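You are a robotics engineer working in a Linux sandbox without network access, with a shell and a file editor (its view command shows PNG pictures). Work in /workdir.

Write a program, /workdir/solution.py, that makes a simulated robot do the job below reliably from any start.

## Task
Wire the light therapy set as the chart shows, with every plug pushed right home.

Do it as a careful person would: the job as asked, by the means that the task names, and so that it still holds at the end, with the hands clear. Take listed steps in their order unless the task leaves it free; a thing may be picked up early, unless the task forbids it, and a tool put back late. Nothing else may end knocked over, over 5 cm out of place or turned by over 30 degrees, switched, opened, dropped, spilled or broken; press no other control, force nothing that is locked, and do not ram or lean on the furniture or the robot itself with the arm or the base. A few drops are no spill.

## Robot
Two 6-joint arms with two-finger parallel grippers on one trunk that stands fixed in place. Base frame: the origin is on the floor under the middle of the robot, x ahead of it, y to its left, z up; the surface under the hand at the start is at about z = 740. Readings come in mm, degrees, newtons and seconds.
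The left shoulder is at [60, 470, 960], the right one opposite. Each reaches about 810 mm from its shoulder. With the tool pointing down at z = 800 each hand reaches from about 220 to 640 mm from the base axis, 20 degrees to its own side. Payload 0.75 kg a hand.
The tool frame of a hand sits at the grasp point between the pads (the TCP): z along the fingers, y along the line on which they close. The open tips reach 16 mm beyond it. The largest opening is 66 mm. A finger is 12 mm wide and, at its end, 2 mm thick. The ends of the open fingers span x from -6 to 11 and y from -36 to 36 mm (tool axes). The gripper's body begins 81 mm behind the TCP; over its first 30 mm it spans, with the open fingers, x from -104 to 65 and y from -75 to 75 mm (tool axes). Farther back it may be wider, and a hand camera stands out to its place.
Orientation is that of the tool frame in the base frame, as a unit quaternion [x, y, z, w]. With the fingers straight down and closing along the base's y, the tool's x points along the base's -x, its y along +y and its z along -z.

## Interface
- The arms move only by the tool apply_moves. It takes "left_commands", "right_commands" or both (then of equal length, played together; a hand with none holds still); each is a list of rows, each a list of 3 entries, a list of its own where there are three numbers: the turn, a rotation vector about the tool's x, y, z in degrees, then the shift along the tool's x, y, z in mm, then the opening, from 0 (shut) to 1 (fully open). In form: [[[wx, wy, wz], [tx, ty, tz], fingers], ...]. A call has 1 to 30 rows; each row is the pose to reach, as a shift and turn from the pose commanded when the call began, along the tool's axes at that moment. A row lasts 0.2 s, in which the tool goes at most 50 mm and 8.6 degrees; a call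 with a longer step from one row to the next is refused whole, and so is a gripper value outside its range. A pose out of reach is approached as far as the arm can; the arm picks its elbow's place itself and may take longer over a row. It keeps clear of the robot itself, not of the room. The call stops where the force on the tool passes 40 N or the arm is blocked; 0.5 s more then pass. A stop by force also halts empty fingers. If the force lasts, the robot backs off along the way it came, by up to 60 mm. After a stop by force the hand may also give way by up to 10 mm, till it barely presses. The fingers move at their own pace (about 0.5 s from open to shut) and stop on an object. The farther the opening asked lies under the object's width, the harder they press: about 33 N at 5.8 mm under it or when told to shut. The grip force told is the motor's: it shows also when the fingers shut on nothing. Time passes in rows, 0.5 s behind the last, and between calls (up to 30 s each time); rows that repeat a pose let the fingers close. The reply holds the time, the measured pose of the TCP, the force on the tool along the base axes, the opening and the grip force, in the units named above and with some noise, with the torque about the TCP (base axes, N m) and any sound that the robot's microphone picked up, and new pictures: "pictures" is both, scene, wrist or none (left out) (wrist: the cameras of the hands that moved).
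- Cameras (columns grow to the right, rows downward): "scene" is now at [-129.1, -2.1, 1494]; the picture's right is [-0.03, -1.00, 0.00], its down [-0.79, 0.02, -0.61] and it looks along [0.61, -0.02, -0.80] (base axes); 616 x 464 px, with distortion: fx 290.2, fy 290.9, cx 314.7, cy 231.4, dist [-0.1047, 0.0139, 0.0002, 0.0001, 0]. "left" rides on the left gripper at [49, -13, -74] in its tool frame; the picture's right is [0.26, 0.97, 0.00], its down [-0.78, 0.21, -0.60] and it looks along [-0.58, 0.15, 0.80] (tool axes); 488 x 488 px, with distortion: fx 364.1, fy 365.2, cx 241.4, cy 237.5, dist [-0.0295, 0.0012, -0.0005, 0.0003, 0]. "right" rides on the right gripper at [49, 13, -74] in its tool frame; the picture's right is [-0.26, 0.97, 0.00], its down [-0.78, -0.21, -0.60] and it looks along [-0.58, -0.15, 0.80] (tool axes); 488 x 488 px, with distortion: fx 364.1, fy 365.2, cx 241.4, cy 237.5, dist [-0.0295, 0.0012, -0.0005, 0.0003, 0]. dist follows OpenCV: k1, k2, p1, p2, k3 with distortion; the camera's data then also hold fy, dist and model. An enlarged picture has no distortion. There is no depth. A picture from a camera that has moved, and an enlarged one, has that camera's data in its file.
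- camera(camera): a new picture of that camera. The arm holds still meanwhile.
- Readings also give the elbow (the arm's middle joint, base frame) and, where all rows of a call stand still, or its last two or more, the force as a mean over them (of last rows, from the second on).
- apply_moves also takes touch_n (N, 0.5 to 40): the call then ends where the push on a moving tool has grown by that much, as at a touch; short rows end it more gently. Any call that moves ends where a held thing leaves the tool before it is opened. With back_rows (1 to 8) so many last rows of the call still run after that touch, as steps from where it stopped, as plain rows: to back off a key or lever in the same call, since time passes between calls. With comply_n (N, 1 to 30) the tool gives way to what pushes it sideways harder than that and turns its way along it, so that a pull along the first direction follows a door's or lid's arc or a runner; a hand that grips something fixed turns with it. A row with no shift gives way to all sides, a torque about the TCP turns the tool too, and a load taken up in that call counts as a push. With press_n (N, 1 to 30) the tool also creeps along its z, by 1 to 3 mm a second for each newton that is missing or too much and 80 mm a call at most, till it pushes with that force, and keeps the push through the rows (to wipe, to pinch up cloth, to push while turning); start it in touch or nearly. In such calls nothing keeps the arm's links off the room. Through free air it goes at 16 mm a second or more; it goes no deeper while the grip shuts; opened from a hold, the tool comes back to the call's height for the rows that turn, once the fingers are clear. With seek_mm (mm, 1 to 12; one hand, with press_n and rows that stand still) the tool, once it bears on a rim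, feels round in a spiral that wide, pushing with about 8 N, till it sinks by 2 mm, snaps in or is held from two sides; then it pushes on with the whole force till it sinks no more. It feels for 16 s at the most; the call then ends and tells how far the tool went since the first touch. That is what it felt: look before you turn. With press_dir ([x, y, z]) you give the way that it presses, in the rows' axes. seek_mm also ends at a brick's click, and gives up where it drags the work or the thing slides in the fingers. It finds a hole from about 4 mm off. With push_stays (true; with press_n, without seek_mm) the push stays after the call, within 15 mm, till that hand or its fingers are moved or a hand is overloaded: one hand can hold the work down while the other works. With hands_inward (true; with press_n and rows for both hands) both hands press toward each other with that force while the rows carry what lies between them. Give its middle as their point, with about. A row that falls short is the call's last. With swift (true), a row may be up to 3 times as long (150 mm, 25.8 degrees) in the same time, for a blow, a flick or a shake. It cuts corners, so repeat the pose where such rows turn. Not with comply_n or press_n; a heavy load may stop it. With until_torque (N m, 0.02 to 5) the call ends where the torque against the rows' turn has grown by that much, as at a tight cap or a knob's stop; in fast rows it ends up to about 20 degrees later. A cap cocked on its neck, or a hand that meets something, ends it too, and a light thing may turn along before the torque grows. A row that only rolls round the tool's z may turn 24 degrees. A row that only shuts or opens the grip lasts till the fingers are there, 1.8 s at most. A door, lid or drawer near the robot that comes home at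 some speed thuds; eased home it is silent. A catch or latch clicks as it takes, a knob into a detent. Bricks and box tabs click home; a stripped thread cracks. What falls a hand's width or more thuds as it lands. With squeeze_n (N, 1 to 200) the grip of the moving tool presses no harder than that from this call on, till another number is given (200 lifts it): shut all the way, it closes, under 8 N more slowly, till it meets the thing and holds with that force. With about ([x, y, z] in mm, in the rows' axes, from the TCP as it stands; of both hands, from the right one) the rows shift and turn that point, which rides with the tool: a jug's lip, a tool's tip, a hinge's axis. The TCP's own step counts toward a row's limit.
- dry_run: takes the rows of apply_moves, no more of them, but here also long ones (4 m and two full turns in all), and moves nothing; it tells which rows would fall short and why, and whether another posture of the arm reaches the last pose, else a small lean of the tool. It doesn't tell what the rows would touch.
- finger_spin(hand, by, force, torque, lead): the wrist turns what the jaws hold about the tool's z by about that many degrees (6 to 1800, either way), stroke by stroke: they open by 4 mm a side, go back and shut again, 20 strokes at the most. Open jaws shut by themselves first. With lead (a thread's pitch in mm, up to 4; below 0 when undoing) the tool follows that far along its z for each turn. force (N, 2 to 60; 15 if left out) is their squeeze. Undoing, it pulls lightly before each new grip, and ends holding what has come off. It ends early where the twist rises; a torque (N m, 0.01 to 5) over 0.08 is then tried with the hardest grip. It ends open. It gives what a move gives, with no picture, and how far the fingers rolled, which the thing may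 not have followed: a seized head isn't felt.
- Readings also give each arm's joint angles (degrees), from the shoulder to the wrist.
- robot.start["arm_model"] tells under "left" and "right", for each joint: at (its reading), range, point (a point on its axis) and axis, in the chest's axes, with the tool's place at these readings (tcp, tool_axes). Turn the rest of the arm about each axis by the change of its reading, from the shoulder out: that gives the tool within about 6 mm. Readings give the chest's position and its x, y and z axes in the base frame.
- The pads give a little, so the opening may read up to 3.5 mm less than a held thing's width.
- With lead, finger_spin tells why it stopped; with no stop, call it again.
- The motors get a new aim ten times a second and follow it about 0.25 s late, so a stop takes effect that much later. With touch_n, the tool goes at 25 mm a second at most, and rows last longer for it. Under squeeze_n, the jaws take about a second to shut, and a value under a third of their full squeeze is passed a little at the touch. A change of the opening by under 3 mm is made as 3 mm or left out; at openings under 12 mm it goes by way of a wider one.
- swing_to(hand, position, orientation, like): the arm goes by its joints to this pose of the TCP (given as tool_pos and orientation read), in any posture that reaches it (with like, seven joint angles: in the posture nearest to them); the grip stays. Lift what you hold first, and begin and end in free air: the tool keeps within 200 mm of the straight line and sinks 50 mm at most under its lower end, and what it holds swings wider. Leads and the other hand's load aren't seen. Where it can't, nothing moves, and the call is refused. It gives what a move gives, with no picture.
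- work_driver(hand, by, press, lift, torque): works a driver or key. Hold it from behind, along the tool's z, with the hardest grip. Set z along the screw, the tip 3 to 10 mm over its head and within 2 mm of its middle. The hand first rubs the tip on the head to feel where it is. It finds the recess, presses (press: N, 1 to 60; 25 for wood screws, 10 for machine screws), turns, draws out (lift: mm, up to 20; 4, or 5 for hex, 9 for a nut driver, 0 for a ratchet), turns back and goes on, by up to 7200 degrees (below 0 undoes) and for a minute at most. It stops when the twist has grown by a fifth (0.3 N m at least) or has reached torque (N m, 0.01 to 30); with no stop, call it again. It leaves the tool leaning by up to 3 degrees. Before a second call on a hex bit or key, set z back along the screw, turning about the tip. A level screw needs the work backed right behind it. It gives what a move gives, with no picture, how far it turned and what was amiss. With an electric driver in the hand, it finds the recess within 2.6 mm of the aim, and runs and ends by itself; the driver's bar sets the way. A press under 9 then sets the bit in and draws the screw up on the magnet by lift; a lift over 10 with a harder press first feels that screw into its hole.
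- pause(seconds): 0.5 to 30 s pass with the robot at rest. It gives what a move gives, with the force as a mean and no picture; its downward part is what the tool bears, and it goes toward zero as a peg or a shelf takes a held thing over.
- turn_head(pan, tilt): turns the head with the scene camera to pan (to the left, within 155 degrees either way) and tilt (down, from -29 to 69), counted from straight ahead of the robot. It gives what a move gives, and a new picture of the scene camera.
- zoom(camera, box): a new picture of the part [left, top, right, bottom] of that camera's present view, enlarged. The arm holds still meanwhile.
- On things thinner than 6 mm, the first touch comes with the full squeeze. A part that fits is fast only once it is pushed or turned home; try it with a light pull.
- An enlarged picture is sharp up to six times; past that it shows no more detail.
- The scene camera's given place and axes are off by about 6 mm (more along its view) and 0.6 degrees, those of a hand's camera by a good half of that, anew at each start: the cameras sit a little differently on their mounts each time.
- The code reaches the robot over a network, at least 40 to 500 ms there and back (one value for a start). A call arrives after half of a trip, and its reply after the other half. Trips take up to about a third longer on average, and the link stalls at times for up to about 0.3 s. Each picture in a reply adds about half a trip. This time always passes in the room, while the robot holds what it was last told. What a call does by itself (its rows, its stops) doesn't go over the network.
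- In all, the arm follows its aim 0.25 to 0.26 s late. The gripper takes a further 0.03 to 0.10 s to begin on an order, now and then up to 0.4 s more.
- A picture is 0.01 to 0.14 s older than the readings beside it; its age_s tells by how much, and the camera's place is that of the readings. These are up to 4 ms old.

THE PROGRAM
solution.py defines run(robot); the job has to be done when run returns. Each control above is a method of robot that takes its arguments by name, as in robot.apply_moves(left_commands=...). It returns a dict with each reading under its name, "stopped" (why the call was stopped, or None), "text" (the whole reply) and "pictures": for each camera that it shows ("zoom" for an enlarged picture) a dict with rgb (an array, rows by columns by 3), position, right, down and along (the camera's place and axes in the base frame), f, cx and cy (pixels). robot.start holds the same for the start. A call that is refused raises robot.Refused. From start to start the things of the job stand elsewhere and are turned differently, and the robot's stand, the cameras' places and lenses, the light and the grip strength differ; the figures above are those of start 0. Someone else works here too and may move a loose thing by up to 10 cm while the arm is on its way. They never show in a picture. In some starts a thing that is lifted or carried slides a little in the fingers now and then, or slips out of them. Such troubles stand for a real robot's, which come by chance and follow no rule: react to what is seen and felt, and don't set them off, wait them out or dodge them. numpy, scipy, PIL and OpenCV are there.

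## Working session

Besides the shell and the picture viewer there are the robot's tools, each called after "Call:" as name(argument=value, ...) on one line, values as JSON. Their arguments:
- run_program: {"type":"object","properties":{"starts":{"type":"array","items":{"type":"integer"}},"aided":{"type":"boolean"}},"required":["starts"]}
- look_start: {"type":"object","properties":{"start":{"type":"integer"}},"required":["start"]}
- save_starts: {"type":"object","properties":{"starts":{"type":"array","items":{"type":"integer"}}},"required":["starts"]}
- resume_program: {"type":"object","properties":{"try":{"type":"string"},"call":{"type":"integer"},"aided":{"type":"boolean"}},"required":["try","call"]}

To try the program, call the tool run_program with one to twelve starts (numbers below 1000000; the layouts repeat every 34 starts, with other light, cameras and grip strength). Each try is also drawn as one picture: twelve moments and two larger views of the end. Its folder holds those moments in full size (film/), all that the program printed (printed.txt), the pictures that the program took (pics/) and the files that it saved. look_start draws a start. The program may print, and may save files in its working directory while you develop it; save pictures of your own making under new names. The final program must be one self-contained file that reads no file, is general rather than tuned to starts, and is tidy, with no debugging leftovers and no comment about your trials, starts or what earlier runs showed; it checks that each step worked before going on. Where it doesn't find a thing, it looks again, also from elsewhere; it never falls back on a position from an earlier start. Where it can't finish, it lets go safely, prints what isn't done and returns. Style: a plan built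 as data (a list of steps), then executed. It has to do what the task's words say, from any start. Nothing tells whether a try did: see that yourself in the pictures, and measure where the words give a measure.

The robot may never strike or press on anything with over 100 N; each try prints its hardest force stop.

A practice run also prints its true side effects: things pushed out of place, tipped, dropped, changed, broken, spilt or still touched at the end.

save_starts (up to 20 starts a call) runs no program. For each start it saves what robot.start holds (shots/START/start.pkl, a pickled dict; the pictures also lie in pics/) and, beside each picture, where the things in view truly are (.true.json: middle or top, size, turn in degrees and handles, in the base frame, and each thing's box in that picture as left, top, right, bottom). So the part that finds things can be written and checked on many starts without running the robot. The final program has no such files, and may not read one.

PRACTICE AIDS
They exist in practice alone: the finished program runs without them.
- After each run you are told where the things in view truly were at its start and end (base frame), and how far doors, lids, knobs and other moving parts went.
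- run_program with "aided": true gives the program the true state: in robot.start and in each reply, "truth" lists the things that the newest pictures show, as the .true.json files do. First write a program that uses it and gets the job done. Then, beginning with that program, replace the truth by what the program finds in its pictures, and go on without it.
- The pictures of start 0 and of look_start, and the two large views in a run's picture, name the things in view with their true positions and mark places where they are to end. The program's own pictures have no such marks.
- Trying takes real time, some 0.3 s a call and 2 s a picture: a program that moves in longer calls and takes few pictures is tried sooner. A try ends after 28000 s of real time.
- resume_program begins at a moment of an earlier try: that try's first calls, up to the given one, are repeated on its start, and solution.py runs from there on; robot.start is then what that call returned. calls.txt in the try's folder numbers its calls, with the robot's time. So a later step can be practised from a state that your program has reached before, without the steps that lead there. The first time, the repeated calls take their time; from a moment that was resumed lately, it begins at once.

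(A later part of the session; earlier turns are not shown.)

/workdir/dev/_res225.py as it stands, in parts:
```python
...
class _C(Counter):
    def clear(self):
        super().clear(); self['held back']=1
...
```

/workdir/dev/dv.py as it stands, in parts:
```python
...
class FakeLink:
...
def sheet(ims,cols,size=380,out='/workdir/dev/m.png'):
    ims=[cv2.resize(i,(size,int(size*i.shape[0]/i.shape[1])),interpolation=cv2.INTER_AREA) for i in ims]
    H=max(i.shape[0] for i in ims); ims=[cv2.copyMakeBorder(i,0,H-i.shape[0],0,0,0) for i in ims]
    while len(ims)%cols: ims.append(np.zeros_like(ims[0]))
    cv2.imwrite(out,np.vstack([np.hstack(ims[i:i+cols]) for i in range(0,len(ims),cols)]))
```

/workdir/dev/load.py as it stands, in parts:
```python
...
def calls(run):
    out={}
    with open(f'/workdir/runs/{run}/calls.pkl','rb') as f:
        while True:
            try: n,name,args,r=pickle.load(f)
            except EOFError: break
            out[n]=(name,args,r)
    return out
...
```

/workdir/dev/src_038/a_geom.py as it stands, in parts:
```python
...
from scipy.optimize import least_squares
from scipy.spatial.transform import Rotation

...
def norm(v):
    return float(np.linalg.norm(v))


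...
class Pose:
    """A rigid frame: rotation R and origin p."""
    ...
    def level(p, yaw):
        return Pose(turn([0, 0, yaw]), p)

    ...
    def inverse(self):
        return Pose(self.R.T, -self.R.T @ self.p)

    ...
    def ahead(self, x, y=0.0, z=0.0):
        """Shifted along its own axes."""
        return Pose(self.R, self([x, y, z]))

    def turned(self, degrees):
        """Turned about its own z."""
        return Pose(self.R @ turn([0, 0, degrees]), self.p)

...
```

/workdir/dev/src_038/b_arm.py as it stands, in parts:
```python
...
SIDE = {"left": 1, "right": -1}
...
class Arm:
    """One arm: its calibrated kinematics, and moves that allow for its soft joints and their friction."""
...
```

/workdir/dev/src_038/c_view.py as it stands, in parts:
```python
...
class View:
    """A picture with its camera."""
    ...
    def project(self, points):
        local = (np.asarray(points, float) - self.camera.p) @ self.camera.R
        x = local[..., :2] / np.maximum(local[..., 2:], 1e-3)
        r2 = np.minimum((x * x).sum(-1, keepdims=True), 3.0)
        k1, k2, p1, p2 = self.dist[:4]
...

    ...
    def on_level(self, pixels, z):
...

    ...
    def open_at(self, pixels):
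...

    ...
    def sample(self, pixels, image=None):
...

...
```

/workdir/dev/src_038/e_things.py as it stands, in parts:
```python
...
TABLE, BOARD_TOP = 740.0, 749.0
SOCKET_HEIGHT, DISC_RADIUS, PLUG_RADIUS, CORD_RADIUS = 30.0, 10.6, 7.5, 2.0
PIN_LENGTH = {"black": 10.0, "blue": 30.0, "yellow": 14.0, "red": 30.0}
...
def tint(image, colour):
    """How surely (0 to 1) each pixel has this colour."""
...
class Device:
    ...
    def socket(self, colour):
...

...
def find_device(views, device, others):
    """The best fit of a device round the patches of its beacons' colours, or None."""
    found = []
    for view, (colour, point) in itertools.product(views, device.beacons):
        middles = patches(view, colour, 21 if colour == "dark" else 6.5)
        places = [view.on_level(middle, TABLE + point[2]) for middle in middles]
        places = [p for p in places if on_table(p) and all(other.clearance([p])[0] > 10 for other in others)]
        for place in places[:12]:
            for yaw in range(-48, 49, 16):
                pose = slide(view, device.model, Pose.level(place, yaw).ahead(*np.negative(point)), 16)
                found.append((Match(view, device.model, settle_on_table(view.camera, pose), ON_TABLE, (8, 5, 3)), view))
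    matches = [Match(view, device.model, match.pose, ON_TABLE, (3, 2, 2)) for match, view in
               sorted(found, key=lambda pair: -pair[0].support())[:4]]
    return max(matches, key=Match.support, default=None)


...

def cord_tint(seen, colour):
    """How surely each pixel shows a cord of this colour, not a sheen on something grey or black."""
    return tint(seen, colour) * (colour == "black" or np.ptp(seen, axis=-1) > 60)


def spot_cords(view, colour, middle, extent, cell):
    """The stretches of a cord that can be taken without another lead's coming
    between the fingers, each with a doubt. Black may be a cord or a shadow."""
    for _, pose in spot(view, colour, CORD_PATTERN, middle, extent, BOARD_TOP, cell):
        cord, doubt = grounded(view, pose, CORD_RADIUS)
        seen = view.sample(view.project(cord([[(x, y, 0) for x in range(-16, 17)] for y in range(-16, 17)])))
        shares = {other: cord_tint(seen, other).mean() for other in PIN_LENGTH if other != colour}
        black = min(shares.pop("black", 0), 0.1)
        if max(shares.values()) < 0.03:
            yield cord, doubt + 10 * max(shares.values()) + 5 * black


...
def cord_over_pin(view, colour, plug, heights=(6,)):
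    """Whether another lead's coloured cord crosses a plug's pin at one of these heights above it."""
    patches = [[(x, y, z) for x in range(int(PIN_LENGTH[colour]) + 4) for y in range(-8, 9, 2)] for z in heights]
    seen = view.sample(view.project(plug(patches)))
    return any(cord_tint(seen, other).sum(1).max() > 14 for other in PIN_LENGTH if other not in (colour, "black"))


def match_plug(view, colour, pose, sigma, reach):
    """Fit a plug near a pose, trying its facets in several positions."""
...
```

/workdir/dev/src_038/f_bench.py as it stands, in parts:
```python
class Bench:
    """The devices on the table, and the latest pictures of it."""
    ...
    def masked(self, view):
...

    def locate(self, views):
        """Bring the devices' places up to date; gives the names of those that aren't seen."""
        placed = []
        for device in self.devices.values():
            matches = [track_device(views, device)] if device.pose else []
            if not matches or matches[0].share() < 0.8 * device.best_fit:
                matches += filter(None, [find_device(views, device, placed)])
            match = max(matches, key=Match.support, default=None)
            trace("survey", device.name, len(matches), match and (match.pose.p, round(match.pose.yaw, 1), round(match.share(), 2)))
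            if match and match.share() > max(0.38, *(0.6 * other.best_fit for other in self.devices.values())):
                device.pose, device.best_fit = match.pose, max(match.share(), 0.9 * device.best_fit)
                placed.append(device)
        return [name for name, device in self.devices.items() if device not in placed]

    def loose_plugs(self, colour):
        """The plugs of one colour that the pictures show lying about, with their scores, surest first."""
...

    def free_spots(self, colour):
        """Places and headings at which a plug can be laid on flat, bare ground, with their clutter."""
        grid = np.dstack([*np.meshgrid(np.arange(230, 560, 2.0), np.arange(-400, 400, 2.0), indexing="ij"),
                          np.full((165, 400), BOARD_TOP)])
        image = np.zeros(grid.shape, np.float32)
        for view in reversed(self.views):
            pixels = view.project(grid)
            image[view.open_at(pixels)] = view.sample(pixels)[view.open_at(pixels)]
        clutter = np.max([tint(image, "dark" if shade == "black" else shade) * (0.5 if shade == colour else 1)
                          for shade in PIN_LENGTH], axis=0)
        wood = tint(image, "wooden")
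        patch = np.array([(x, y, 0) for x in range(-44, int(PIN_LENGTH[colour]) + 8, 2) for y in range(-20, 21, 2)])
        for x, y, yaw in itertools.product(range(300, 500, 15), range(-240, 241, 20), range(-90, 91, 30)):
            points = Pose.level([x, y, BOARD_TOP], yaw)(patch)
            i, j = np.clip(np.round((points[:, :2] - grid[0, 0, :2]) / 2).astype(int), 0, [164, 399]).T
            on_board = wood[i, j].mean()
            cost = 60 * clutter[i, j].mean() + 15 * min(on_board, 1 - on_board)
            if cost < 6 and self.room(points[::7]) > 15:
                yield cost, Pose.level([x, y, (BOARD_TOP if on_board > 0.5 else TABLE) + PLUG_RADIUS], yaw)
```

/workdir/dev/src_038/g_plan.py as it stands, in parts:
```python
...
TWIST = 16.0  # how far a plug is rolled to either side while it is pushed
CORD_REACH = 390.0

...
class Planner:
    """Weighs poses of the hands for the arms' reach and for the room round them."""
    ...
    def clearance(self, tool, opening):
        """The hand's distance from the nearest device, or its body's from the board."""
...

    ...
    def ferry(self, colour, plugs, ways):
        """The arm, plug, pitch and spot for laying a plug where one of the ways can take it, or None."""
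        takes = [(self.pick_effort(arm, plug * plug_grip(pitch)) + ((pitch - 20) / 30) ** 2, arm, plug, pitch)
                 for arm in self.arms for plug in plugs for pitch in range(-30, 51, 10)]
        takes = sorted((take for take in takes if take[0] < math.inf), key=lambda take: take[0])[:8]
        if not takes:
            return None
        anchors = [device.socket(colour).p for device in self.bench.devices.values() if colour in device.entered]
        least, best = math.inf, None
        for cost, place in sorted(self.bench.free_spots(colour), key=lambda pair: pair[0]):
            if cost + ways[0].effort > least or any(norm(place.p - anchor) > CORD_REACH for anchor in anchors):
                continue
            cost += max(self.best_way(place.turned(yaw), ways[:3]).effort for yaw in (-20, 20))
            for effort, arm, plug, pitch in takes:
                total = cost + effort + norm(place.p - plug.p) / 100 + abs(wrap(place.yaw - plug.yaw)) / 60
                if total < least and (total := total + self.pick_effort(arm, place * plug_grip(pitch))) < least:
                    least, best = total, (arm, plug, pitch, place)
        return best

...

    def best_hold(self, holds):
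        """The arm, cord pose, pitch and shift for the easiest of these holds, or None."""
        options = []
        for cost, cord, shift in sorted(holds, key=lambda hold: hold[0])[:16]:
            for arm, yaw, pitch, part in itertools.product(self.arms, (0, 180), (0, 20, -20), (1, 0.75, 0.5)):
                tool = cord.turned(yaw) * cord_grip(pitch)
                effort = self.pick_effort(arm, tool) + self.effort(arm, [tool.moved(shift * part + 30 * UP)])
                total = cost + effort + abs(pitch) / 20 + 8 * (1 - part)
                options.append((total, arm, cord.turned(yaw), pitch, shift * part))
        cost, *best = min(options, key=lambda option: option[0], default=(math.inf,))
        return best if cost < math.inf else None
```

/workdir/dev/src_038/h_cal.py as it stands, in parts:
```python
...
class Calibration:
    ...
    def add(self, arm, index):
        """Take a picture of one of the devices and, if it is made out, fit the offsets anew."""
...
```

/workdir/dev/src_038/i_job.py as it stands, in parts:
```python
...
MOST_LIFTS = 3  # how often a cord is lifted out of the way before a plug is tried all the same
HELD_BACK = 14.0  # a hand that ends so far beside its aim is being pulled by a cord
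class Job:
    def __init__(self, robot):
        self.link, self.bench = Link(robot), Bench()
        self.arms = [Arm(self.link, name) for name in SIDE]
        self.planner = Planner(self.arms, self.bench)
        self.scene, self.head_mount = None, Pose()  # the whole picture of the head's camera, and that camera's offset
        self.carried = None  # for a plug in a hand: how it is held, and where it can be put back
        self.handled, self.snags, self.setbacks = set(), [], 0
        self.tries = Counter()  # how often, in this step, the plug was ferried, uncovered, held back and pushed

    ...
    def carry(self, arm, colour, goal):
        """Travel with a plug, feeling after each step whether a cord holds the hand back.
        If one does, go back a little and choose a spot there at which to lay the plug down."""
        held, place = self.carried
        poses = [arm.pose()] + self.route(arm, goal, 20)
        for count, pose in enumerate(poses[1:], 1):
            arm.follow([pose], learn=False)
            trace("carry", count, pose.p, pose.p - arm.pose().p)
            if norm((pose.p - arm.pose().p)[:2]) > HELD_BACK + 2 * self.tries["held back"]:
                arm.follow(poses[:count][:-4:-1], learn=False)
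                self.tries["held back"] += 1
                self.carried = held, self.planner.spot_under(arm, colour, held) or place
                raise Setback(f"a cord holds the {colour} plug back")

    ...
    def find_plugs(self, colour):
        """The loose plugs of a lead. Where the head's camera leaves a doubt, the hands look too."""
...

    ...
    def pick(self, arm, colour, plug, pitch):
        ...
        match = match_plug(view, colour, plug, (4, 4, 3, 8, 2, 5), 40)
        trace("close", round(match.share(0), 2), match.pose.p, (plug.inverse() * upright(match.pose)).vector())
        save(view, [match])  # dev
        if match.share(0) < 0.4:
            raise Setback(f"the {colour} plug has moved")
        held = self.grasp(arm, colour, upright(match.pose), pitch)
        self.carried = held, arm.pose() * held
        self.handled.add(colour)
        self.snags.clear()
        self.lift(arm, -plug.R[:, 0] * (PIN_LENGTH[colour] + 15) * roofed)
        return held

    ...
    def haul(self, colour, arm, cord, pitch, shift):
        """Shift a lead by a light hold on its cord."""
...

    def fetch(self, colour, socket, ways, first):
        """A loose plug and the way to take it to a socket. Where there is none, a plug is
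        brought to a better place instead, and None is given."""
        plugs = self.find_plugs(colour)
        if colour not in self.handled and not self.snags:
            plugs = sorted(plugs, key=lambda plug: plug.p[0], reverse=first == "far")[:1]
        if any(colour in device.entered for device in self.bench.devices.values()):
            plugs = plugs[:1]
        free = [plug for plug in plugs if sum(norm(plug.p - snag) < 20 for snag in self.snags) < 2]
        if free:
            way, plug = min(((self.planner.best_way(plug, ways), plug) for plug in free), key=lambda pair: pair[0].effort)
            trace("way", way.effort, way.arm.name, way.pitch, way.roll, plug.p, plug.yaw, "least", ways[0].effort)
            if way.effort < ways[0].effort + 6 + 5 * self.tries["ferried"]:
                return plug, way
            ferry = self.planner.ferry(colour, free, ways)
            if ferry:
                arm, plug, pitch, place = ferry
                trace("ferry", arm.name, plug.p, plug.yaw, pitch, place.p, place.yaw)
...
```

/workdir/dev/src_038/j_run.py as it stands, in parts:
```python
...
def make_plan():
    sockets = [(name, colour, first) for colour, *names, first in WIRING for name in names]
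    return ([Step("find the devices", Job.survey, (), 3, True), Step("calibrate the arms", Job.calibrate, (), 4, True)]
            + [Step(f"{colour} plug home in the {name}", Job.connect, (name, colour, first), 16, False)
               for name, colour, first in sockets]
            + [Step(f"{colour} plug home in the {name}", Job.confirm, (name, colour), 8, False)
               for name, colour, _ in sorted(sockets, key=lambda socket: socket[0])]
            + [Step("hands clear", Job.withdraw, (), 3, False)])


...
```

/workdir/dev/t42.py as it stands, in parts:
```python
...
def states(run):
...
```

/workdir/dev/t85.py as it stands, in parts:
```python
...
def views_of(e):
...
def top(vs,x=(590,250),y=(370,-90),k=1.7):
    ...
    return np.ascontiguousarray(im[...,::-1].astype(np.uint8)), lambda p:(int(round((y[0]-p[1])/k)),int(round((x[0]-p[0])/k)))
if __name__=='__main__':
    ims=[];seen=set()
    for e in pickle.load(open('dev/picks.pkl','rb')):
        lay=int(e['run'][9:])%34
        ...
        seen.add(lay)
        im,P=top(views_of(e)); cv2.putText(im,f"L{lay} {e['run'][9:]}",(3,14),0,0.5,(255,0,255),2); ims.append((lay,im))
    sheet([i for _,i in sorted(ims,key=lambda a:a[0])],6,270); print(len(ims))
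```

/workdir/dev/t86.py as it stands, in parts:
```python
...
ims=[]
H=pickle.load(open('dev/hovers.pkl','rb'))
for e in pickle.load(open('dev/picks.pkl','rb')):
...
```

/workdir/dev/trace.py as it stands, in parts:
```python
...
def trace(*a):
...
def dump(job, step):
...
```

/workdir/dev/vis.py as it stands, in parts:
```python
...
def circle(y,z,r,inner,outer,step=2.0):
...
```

View /workdir/dev/m.png

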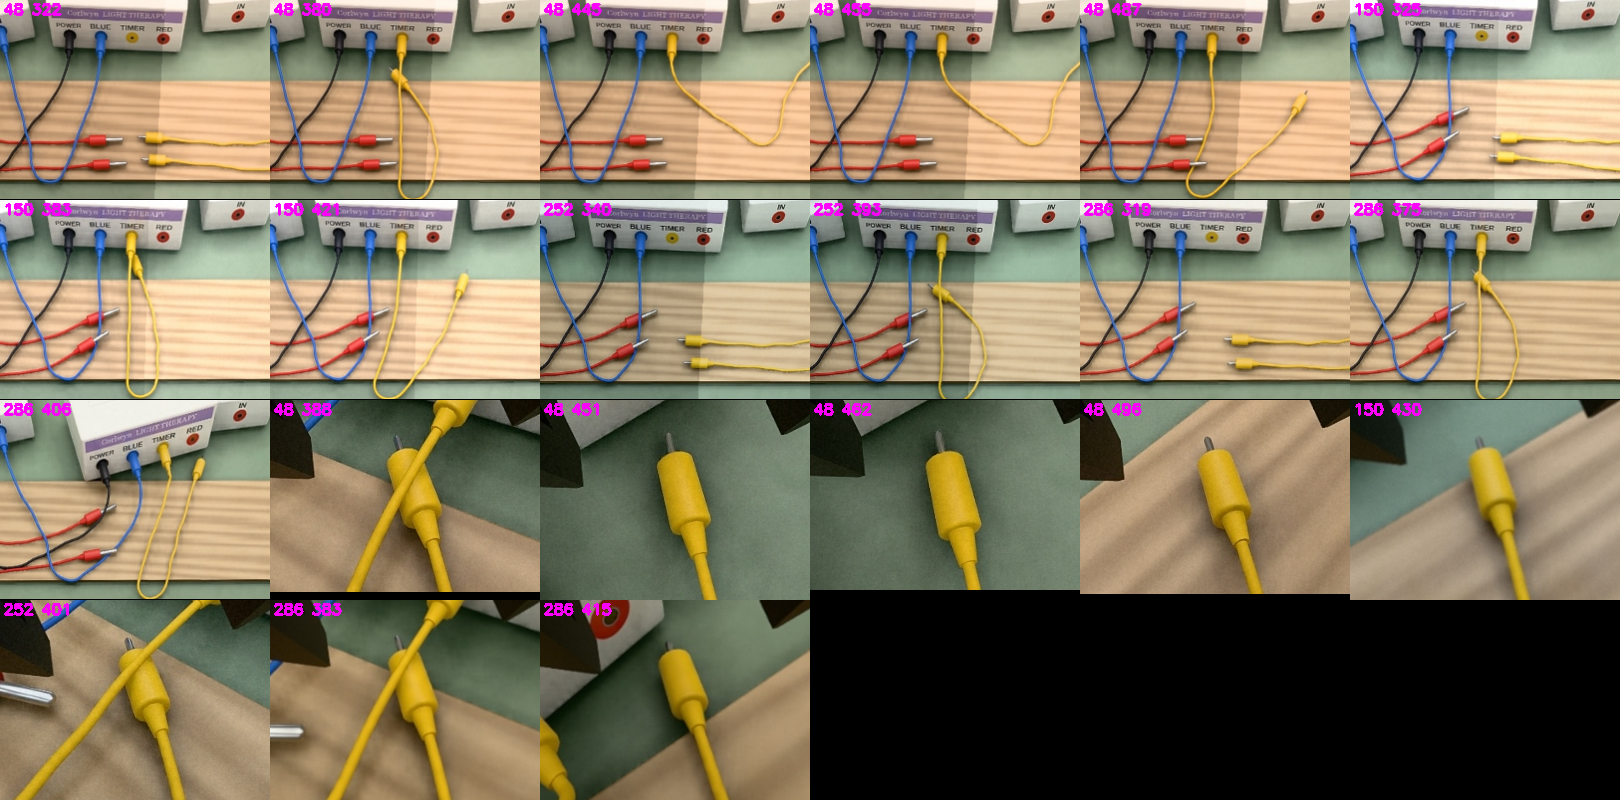

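```bash
cd /workdir && python3 - <<'EOF'
import re
def sub(path,a,b):
    s=open(path).read(); assert s.count(a)==1,(path,a,s.count(a)); open(path,'w').write(s.replace(a,b))
sub('src/f_bench.py','''    def locate(self, views):''','''    def seen(self, grid):
        """The colours at a grid of points, each from the first picture that shows it."""
        image = np.zeros(grid.shape, np.float32)
        for view in reversed(self.views):
            pixels = view.project(grid)
            image[view.open_at(pixels)] = view.sample(pixels)[view.open_at(pixels)]
        return image

    def plugged(self, colour):
        """The sockets in which the plugs of a lead stick."""
        return [device.socket(colour) for device in self.devices.values() if colour in device.entered]

    def locate(self, views):''')
sub('src/f_bench.py','''        image = np.zeros(grid.shape, np.float32)
        for view in reversed(self.views):
            pixels = view.project(grid)
            image[view.open_at(pixels)] = view.sample(pixels)[view.open_at(pixels)]
        clutter''','''        image = self.seen(grid)
        clutter''')
sub('src/f_bench.py','''    def free_spots(self, colour):''','''    def under_own_cord(self, colour, plug):
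        """Whether a loose plug lies where its cord comes down from the other plug's socket."""
        places = [socket.inverse()(plug([-14, 0, 0])) for socket in self.plugged(colour)]
        return any(x > -130 and abs(y) < 20 for x, y, _ in places)

    def course(self, colour):
        """Points along the cord of a lead that is plugged in at both ends; where it is lost to sight, it is cut short."""
        start, end = (socket.ahead(-38).turned(180) for socket in self.plugged(colour))
        pose, points = Pose.level(self.views[0].on_level(self.views[0].project(start.p), BOARD_TOP), start.yaw), []
        yaws = np.arange(-48, 49, 4)
        fan = [Pose().turned(yaw)([(x, y, 0) for x in range(2, 16) for y in (-1, 0, 1)]) for yaw in yaws]
        for _ in range(130):
            shares = tint(self.seen(pose(fan)), colour).mean(1) - abs(yaws) / 500
            if shares.max() < 0.15:
                break
            pose = pose.turned(yaws[shares.argmax()]).ahead(4)
            points.append(pose.p)
        return np.array([start.p] + [p for p in points if min(norm(p - start.p), norm(p - end.p)) > 40] + [end.p])

    def loop_over(self, colour):
        """The colour and course of a finished lead whose cord lies over this one, or None. Black is too like its shadow."""
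        around = np.array([(x, y, 0) for x in range(-8, 9, 2) for y in range(-8, 9, 2)])
        for other in PIN_LENGTH:
            if other not in (colour, "black") and len(self.plugged(other)) == 2:
                course = self.course(other)
                if cord_tint(self.seen(course[:, None] + around), colour).mean(1).max() > 0.07:
                    return other, course
        return None

    def free_spots(self, colour):''')
sub('src/g_plan.py','''        anchors = [device.socket(colour).p for device in self.bench.devices.values() if colour in device.entered]
''','''        anchors = [socket.p for socket in self.bench.plugged(colour)]
''')
sub('src/g_plan.py','''    def best_hold(self, holds):''','''    def holds_to_swing(self, colour, course, plugs):
        """Holds for swinging a finished lead's loop aside, so that its two parts, from the hold to
        each socket, stay slack and fall short of these plugs by as much as can be."""
        along, ends = np.r_[0, np.cumsum(np.linalg.norm(np.diff(course, axis=0), axis=1))], course[[0, -1]]
        places = np.array([(x, y, BOARD_TOP) for x in range(300, 560, 10) for y in range(-500, 501, 10)])
        places = places[np.min([device.clearance(places) for device in self.bench.devices.values()], axis=0) > 50]
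        middles = [plug([-14, 0, 0]) for plug in plugs]
        for view in self.bench.views:
            for cord, doubt in spot_cords(view, colour, (400, 0), (155, 500), 1.5):
                lengths = abs(along[[0, -1]] - along[cdist([cord.p], course).argmin()])
                slack = places[(cdist(places, ends) < lengths - CORD_SLACK).all(1)]
                if len(slack) and cdist([cord.p], course).min() < 12:
                    short = (cdist(slack, middles)[:, :, None] + cdist(middles, ends) - lengths).min((1, 2))
                    yield 10 * doubt - short.max() / 10, cord, (slack[short.argmax()] - cord.p) * [1, 1, 0]

    def best_hold(self, holds):''')
sub('src/g_plan.py','CORD_REACH = 390.0','CORD_REACH, CORD_SLACK = 390.0, 18.0')
sub('src/a_geom.py','from scipy.spatial.transform','from scipy.spatial.distance import cdist\nfrom scipy.spatial.transform')
EOF
cat > dev/t87.py <<'EOF'
from t85 import *
import time
def bench_of(e):
    b=Bench()
    for n,(p,en,h) in e['devices'].items(): d=b.devices[n]; d.pose,d.entered,d.home=Pose(*p),en,h
    vs=views_of(e); b.locate(vs); b.views=[b.masked(v) for v in vs]
    link=FakeLink(int(e['run'][9:])%34); arms=[Arm(link,n) for n in SIDE]
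    for a,st in zip(arms,states(e['run'])[e['n']]['arms']): a.offsets,a.mount=st['offsets'],st['mount']
    return b,Planner(arms,b)
if __name__=='__main__':
    ims=[];seen=set()
    for e in pickle.load(open('dev/picks.pkl','rb')):
        lay=int(e['run'][9:])%34
        if e['colour']!='red' or lay in seen: continue
        seen.add(lay); b,pl=bench_of(e)
        im,P=top(b.views); cv2.putText(im,f"L{lay} {e['run'][9:]}",(3,14),0,0.5,(255,0,255),2); ims.append((lay,im))
        t=time.time(); loop=b.loop_over('red')
        if not loop: print(lay,'none'); continue
        other,course=loop; plugs=[p for _,p in b.loose_plugs('red')]
        for p in course[::3]: cv2.circle(im,P(p),1,(255,255,255),-1)
        holds=list(pl.holds_to_swing(other,course,plugs)); h=pl.best_hold(holds)
        print(lay,other,round(np.linalg.norm(np.diff(course,axis=0),axis=1).sum()),round(norm(course[-1]-course[-2])),len(plugs),len(holds),h and (h[0].name,h[1].p.round(),h[2],h[3].round()),holds and round(min(c for c,*_ in holds),1),round(time.time()-t,1),flush=True)
        if h: cv2.arrowedLine(im,P(h[1].p),P(h[1].p+h[3]),(0,160,0),2,tipLength=.1)
    sheet([i for _,i in sorted(ims,key=lambda a:a[0])],6,270)
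EOF
python3 dev/t87.py
```

```text
32 blue 446 42 2 9 ('left', array([334.,  41., 751.]), 0, array([106., 149.,  -0.])) -7.9 1.8
25 blue 454 42 2 14 ('left', array([344., 176., 751.]), 0, array([ 86., 144.,  -0.])) -8.7 1.9
6 blue 457 42 2 13 ('left', array([320.,  53., 751.]), 0, array([100.,  87.,  -0.])) -6.9 1.7
10 blue 450 42 2 15 ('left', array([361., 170., 751.]), 0, array([119., 140.,  -0.])) -8.8 1.8
11 blue 452 43 2 18 ('left', array([323., 119., 751.]), 0, array([147.,  71.,  -0.])) -11.1 1.9
19 blue 448 41 2 12 ('left', array([404., 105., 751.]), 0, array([ 56., 115.,  -0.])) -5.1 1.8
2 blue 450 40 2 16 ('left', array([392., 185., 751.]), 0, array([108., 125.,  -0.])) -9.3 1.9
4 blue 450 41 2 19 ('left', array([356., 226., 751.]), 20, array([154., 114.,  -0.])) -10.2 1.8
7 blue 442 41 2 16 ('left', array([361., 148., 751.]), 0, array([119., 142.,  -0.])) -12.3 1.9
15 blue 448 43 2 14 ('left', array([322.,  73., 751.]), 20, array([  96., -115.,   -0.])) -7.0 1.8
17 blue 449 41 2 8 ('left', array([382., 174., 751.]), 20, array([ 88., 126.,  -0.])) -2.0 1.6
20 blue 445 42 1 15 ('left', array([364., 170., 751.]), 0, array([116., 130.,  -0.])) -16.0 1.8
14 blue 454 41 2 10 ('left', array([281., 121., 751.]), 0, array([139., 109.,  -0.])) -3.3 1.7
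16 blue 453 43 2 15 ('left', array([376., 252., 751.]), 0, array([ 74., 118.,  -0.])) -9.5 1.8
18 blue 454 41 2 25 ('left', array([364., 273., 751.]), 0, array([110.,  80.,  -0.])) -15.7 1.9
21 blue 452 40 2 16 ('left', array([407., 158., 751.]), 0, array([ 73., 132.,  -0.])) -5.5 1.8
28 blue 446 40 1 17 ('left', array([325., 158., 751.]), 0, array([155.,  92.,  -0.])) -14.8 1.8
33 blue 451 42 2 13 ('left', array([353., 164., 751.]), 0, array([127., 116.,  -0.])) -6.1 1.8
0 blue 451 43 2 16 ('left', array([391., 169., 751.]), 0, array([ 59., 111.,  -0.])) -6.1 1.9
12 blue 451 43 2 9 ('left', array([376., 139., 751.]), 0, array([ 64., 141.,  -0.])) -5.5 1.6
24 blue 447 43 2 22 ('left', array([371., 171., 751.]), 0, array([119.,  79.,  -0.])) -10.4 1.9
13 blue 452 41 2 13 ('right', array([338., -46., 751.]), 0, array([ 112., -144.,   -0.])) -9.4 1.8
22 blue 450 42 2 22 ('right', array([344.,   5., 751.]), 0, array([ 126., -145.,   -0.])) -15.7 1.9
29 blue 448 43 2 10 ('left', array([329., 157., 751.]), 0, array([151.,  93.,  -0.])) -11.6 1.7
30 blue 451 42 2 19 ('left', array([376., 199., 751.]), 0, array([ 94., 101.,  -0.])) -9.9 1.9
31 blue 454 42 2 21 ('left', array([343., 162., 751.]), 0, array([147.,  98.,  -0.])) -14.5 1.8
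```

View /workdir/dev/m.png

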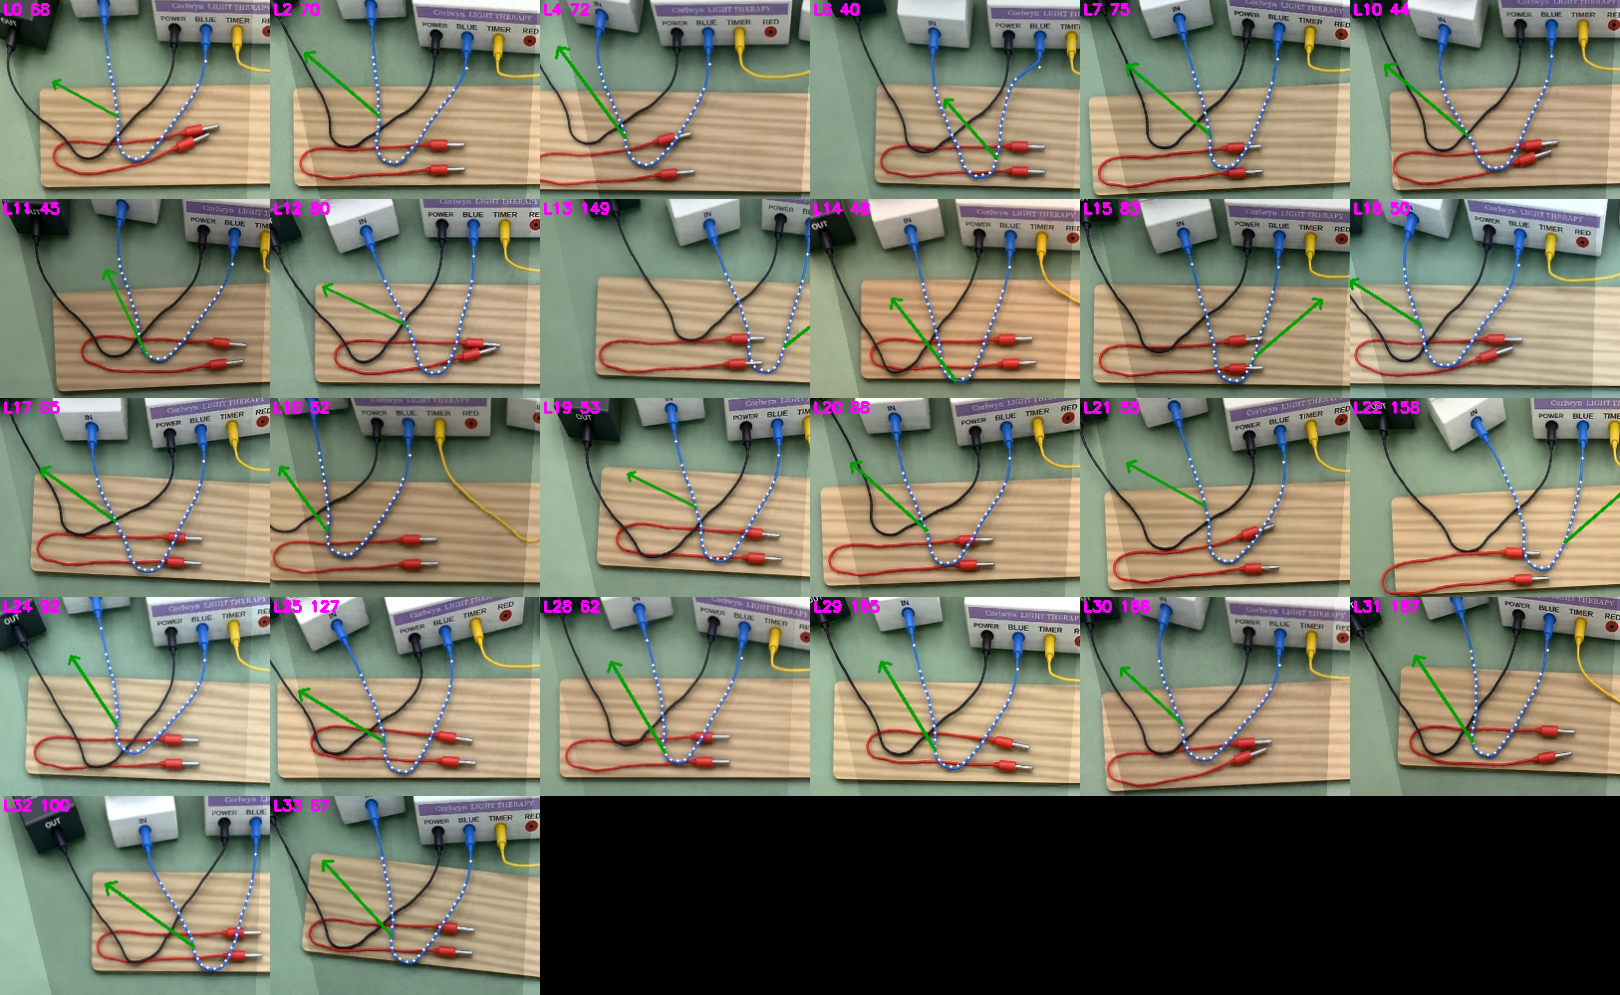

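```bash
cd /workdir && cat > dev/t88.py <<'EOF'
from t87 import *
rows=[];seen=set()
for e in pickle.load(open('dev/picks.pkl','rb')):
    if e['colour']!='red' or e['run'] in seen: continue
    seen.add(e['run']); vs=views_of(e)
    for v in vs[:2]:
        for cord,doubt in spot_cords(v,'blue',(400,100),(100,250),1.5):
            s=v.sample(v.project(cord([[(x,y,0) for x in range(-16,17)] for y in range(-16,17)])))
            rows.append((e['run'],s))
pickle.dump(rows,open('dev/windows.pkl','wb')); print(len(rows))
EOF
python3 dev/t88.py; cat > dev/t89.py <<'EOF'
from t87 import *
rows=pickle.load(open('dev/windows.pkl','rb'))
def darker(s):
    g=s.max(-1); return float((np.clip((0.62-g/np.median(g))/0.12,0,1)).mean())
sc=[(float(cord_tint(s,'black').mean()),darker(s),s,r) for r,s in rows]
ims=[]
for key in (0,1):
    sc.sort(key=lambda a:a[key])
    for a,b,s,r in [sc[int(k)] for k in np.linspace(0,len(sc)-1,120)]:
        im=cv2.resize(s[...,::-1].astype(np.uint8),(66,66)); cv2.putText(im,f"{100*a:.0f} {100*b:.0f}",(1,10),0,.4,(255,0,255),1); ims.append(im)
sheet(ims,24,66)
EOF
python3 dev/t89.py
```

```text
1632
```

View /workdir/dev/m.png

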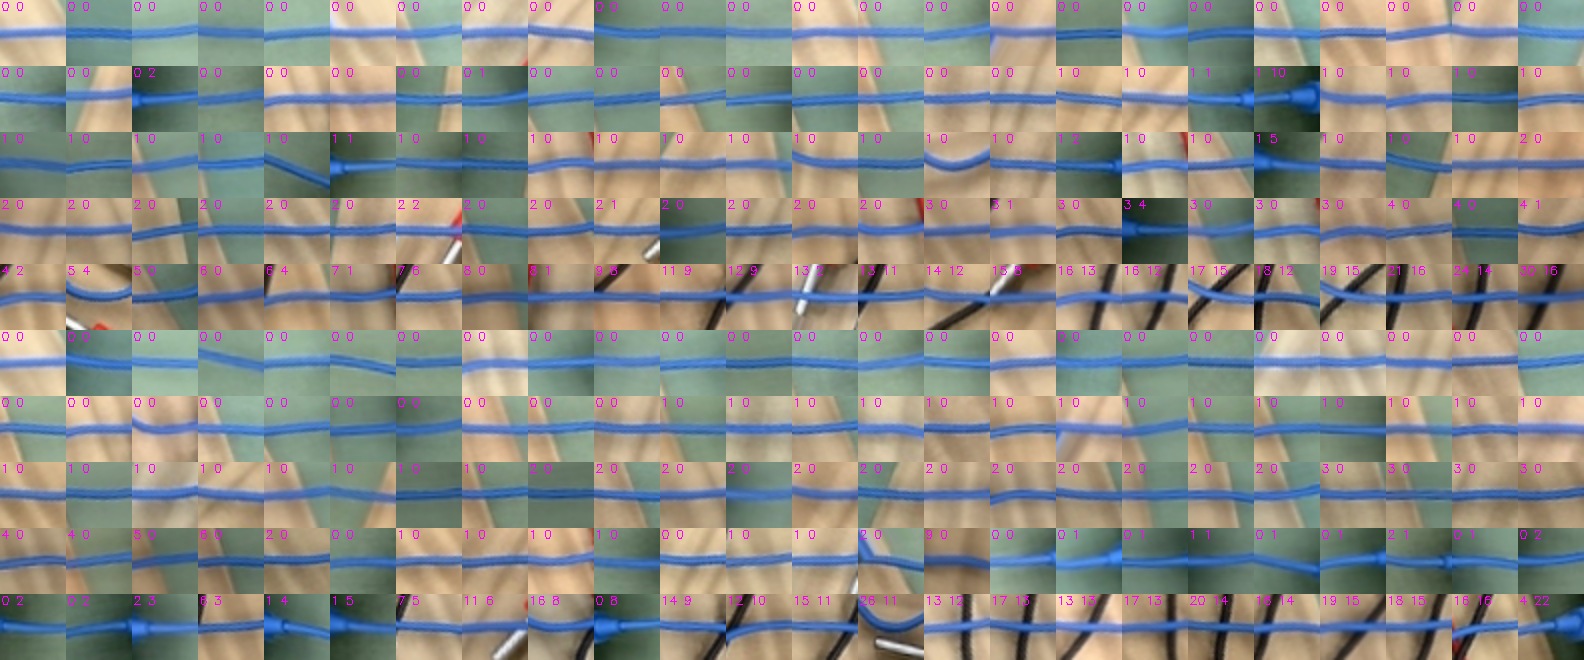

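```bash
cd /workdir && cat > dev/t90.py <<'EOF'
from t87 import *
cache={}; sc=[]
for run,n,colour,arm,dev,what,R,p,cR,cp in pickle.load(open('dev/hovers.pkl','rb'))[::2]:
    if colour=='black': continue
    if run not in cache: cache={run:calls(run)}
    v=View(pic(run,cache[run],n)); v.camera=Pose(cR,cp)
    for c in {colour,'blue'}:
      for cord,doubt in spot_cords(v,c,Pose(R,p)([-30,0,0]),(50,50),1.0):
        s=v.sample(v.project(cord([[(x,y,0) for x in range(-16,17)] for y in range(-16,17)]))); g=s.max(-1)
        sc.append((float((g<.55*np.median(g)).mean()),s))
sc.sort(key=lambda a:a[0]); ims=[]; print(len(sc),np.mean([a>.03 for a,_ in sc])); sc=[x for x in sc if x[0]>0.005]
for a,s in [sc[int(k)] for k in np.linspace(0,len(sc)-1,96)]:
    im=cv2.resize(s[...,::-1].astype(np.uint8),(66,66)); cv2.putText(im,f"{100*a:.0f}",(1,10),0,.4,(255,0,255),1); ims.append(im)
sheet(ims,24,66)
EOF
python3 dev/t90.py
```

```text
1096 0.42244525547445255
```

View /workdir/dev/m.png

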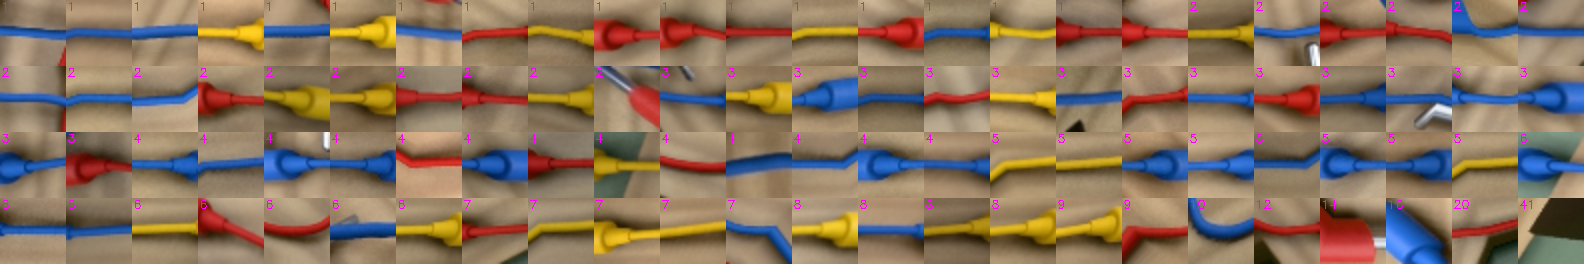

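```bash
cd /workdir && python3 - <<'EOF'
s=open('dev/t90.py').read()
s=s.replace("sc.append((float((g<.55*np.median(g)).mean()),s))","sc.append((float((g<.55*np.median(g))[abs(np.arange(-16,17))>6].mean()),s))")
s=s.replace("sheet(ims,24,66)","""sc=[(float((s.max(-1)<.55*np.median(s.max(-1)))[abs(np.arange(-16,17))>6].mean()),s) for r,s in pickle.load(open('dev/windows.pkl','rb'))]
sc=sorted([x for x in sc if x[0]>0.005 or cord_tint(x[1],'black').mean()>.1],key=lambda a:a[0]); ims=ims[::2]
for a,s in [sc[int(k)] for k in np.linspace(0,len(sc)-1,72)]:
    im=cv2.resize(s[...,::-1].astype(np.uint8),(66,66)); cv2.putText(im,f"{100*a:.0f}",(1,10),0,.4,(255,0,255),1); ims.append(im)
sheet(ims,24,66)""")
open('dev/t90.py','w').write(s)
EOF
python3 dev/t90.py
```

```text
1096 0.145985401459854
```

View /workdir/dev/m.png

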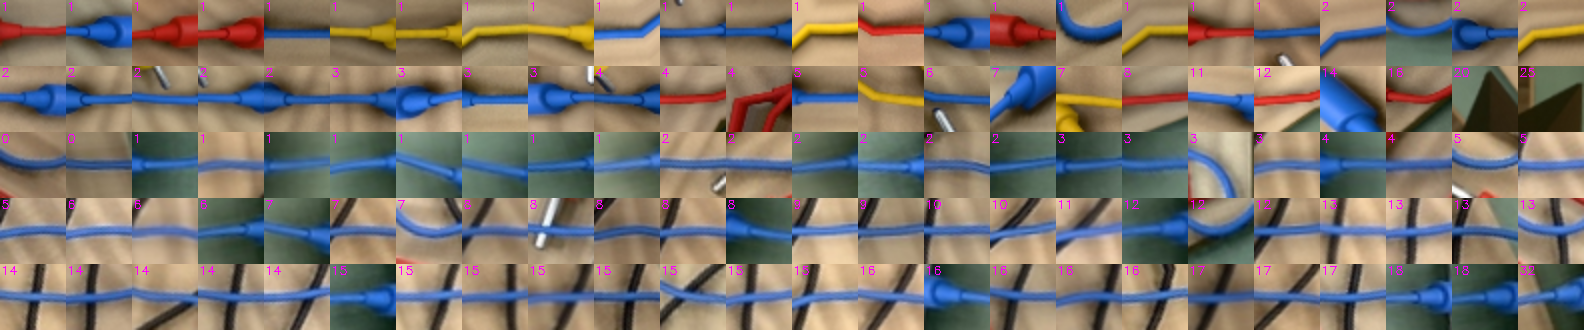

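```bash
cd /workdir && python3 - <<'EOF'
def sub(path,a,b):
    s=open(path).read(); assert s.count(a)==1,(path,a,s.count(a)); open(path,'w').write(s.replace(a,b))
sub('src/e_things.py','''    """The stretches of a cord that can be taken without another lead's coming
    between the fingers, each with a doubt. Black may be a cord or a shadow."""
''','''    """The stretches of a cord that can be taken without another lead's coming between the fingers, each with a doubt."""
    span = np.arange(-16, 17)
''')
sub('src/e_things.py','''        seen = view.sample(view.project(cord([[(x, y, 0) for x in range(-16, 17)] for y in range(-16, 17)])))
        shares = {other: cord_tint(seen, other).mean() for other in PIN_LENGTH if other != colour}
        black = min(shares.pop("black", 0), 0.1)
        if max(shares.values()) < 0.03:
            yield cord, doubt + 10 * max(shares.values()) + 5 * black
''','''        seen = view.sample(view.project(cord([[(x, y, 0) for x in span] for y in span])))
        dark = seen[abs(span) > 3 * CORD_RADIUS].max(-1) < 0.55 * np.median(seen.max(-1))
        clutter = max(dark.mean() / 2, *(cord_tint(seen, other).mean() for other in coloured_besides(colour)))
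        if clutter < 0.03:
            yield cord, doubt + 10 * clutter
''')
sub('src/e_things.py','''def cord_tint(seen, colour):''','''def coloured_besides(colour):
    """The other leads that show by their colour; black is too like a shadow."""
    return [other for other in PIN_LENGTH if other not in (colour, "black")]


def cord_tint(seen, colour):''')
sub('src/e_things.py','''for other in PIN_LENGTH if other not in (colour, "black"))


def match_plug''','''for other in coloured_besides(colour))


def match_plug''')
sub('src/f_bench.py','''or None. Black is too like its shadow."""''','''or None."""''')
sub('src/f_bench.py','''        for other in PIN_LENGTH:
            if other not in (colour, "black") and len(self.plugged(other)) == 2:''','''        for other in coloured_besides(colour):
            if len(self.plugged(other)) == 2:''')
sub('src/g_plan.py','390.0, 18.0','390.0, 22.0')
sub('src/i_job.py','''        """A loose plug and the way to take it to a socket. Where there is none, a plug is
        brought to a better place instead, and None is given."""
        plugs = self.find_plugs(colour)
''','''        """A loose plug and the way to take it to a socket. Where there is none, the lead is
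        cleared or a plug is brought to a better place instead, and None is given."""
        plugs = self.find_plugs(colour)
        if plugs and colour not in self.handled and self.clear(colour, plugs):
            return None
''')
sub('src/i_job.py','''        if any(colour in device.entered for device in self.bench.devices.values()):
            plugs = plugs[:1]
        free = [plug for plug in plugs if sum(norm(plug.p - snag) < 20 for snag in self.snags) < 2]
''','''        if self.bench.plugged(colour):
            plugs = plugs[:1]
        free = [plug for plug in plugs if sum(norm(plug.p - snag) < 20 for snag in self.snags) < 2
                and not (self.bench.under_own_cord(colour, plug) and self.tries["drawn"] < MOST_LIFTS)]
''')
sub('src/i_job.py','''        self.snags.clear()
        if len(self.bench.views) <= 3:''','''        self.snags.clear()
        self.tries["drawn"] += 1
        if len(self.bench.views) <= 3:''')
sub('src/i_job.py','''    def fetch(self, colour, socket, ways, first):''','''    def clear(self, colour, plugs):
        """Swing aside a finished lead whose loop lies over this one and would catch its plugs; gives whether one was."""
        loop = self.tries["cleared"] < MOST_LIFTS and self.bench.loop_over(colour)
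        hold = loop and self.planner.best_hold(self.planner.holds_to_swing(*loop, plugs))
        if hold:
            self.tries["cleared"] += 1
            trace("swing", loop[0], len(loop[1]))
            self.haul(loop[0], *hold)
        return bool(hold)

    def fetch(self, colour, socket, ways, first):''')
sub('src/i_job.py','''            if norm((pose.p - arm.pose().p)[:2]) > HELD_BACK + 2 * self.tries["held back"]:''','''            lag = pose.p - arm.pose().p
            if max(norm(lag[:2]), 1.5 * lag[2]) > HELD_BACK + 2 * self.tries["held back"]:''')
sub('src/i_job.py','# how often, in this step, the plug was ferried, uncovered, held back and pushed','# how often, in this step, each remedy has been tried')
sub('src/j_run.py','(name, colour, first), 16, False','(name, colour, first), 18, False')
EOF
python3 dev/t87.py | cut -c1-140
cat > dev/t91.py <<'EOF'
from t87 import *
seen=set()
for e in pickle.load(open('dev/picks.pkl','rb')):
    b=Bench()
    for n,(p,en,h) in e['devices'].items(): d=b.devices[n]; d.pose,d.entered,d.home=Pose(*p),en,h
    if b.under_own_cord(e['colour'],Pose(e['R'],e['p'])): print('under',e['run'],e['n'],e['colour'],e['what'][:20],round(e['pull']))
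    if e['colour']=='yellow' and e['run'] not in seen:
        seen.add(e['run']); b.views=[b.masked(v) for v in views_of(e)]
        if b.loop_over('yellow'): print('loop over yellow',e['run'],e['n'])
EOF
python3 dev/t91.py
```

```text
32 blue 446 42 2 4 ('left', array([334.,  41., 751.]), 0, array([116., 139.,  -0.])) -8.4 1.4
25 blue 454 42 2 9 ('left', array([344., 176., 751.]), 0, array([ 86., 144.,  -0.])) -9.1 1.5
6 blue 457 42 2 9 ('left', array([320.,  53., 751.]), 0, array([140.,  47.,  -0.])) -7.9 1.5
10 blue 450 42 2 11 ('left', array([302., 116., 751.]), 0, array([128.,  94.,  -0.])) -9.2 1.5
11 blue 452 43 2 16 ('left', array([323., 119., 751.]), 0, array([147.,  61.,  -0.])) -13.9 1.7
19 blue 448 41 2 9 ('left', array([404., 105., 751.]), 0, array([ 56., 115.,  -0.])) -5.3 1.5
2 blue 450 40 2 13 ('left', array([407., 186., 751.]), 0, array([103., 104.,  -0.])) -8.8 1.6
4 blue 450 41 2 13 ('left', array([356., 226., 751.]), 20, array([154., 104.,  -0.])) -9.5 1.6
7 blue 442 41 2 10 ('left', array([361., 148., 751.]), 0, array([119., 142.,  -0.])) -12.0 1.6
15 blue 448 43 2 5 ('left', array([325.,  72., 751.]), -20, array([  94., -114.,   -0.])) -6.4 1.4
17 blue 449 41 2 4 ('left', array([386.,  55., 751.]), -20, array([ 54., -95.,  -0.])) 0.3 1.4
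20 blue 445 42 1 11 ('left', array([364., 170., 751.]), 0, array([116., 120.,  -0.])) -15.6 1.6
14 blue 454 41 2 8 ('left', array([281., 122., 751.]), 0, array([139.,  98.,  -0.])) -5.9 1.5
16 blue 453 43 2 13 ('left', array([317., 233., 751.]), 0, array([143.,  67.,  -0.])) -8.8 1.6
18 blue 454 41 2 21 ('left', array([322., 235., 751.]), 0, array([158.,  75.,  -0.])) -17.3 1.7
21 blue 452 40 2 9 ('left', array([322.,  97., 751.]), 0, array([148.,  83.,  -0.])) -6.8 1.5
28 blue 446 40 1 11 ('left', array([325., 158., 751.]), 0, array([155.,  82.,  -0.])) -14.6 1.6
33 blue 451 42 2 9 ('left', array([353., 164., 751.]), 0, array([127., 116.,  -0.])) -7.4 1.5
0 blue 451 43 2 13 ('left', array([391., 169., 751.]), 0, array([ 59., 111.,  -0.])) -5.4 1.6
12 blue 451 43 2 6 ('left', array([410., 154., 751.]), 0, array([40., 86., -0.])) -3.3 1.4
24 blue 447 43 2 18 ('left', array([371., 171., 751.]), 0, array([119.,  79.,  -0.])) -10.5 1.7
13 blue 452 41 2 8 ('right', array([322., -40., 751.]), 0, array([ 108., -120.,   -0.])) -9.3 1.5
22 blue 450 42 2 15 ('right', array([328.,  12., 751.]), 0, array([ 102., -122.,   -0.])) -12.9 1.7
29 blue 448 43 2 8 ('left', array([329., 157., 751.]), 0, array([151.,  93.,  -0.])) -11.7 1.5
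30 blue 451 42 2 17 ('left', array([373., 197., 751.]), 0, array([ 97., 103.,  -0.])) -10.5 1.6
31 blue 454 42 2 16 ('left', array([332., 115., 751.]), 0, array([138.,  85.,  -0.])) -15.3 1.6
under 031_start48 380 yellow ok 3
under 031_start52 373 yellow ok 0
under 032_start150 383 yellow ok 0
under 032_start167 385 yellow ok 0
under 036_start252 393 yellow ok 4
under 036_start269 398 yellow ok 0
under 038_start286 375 yellow a cord holds the yel 22
```

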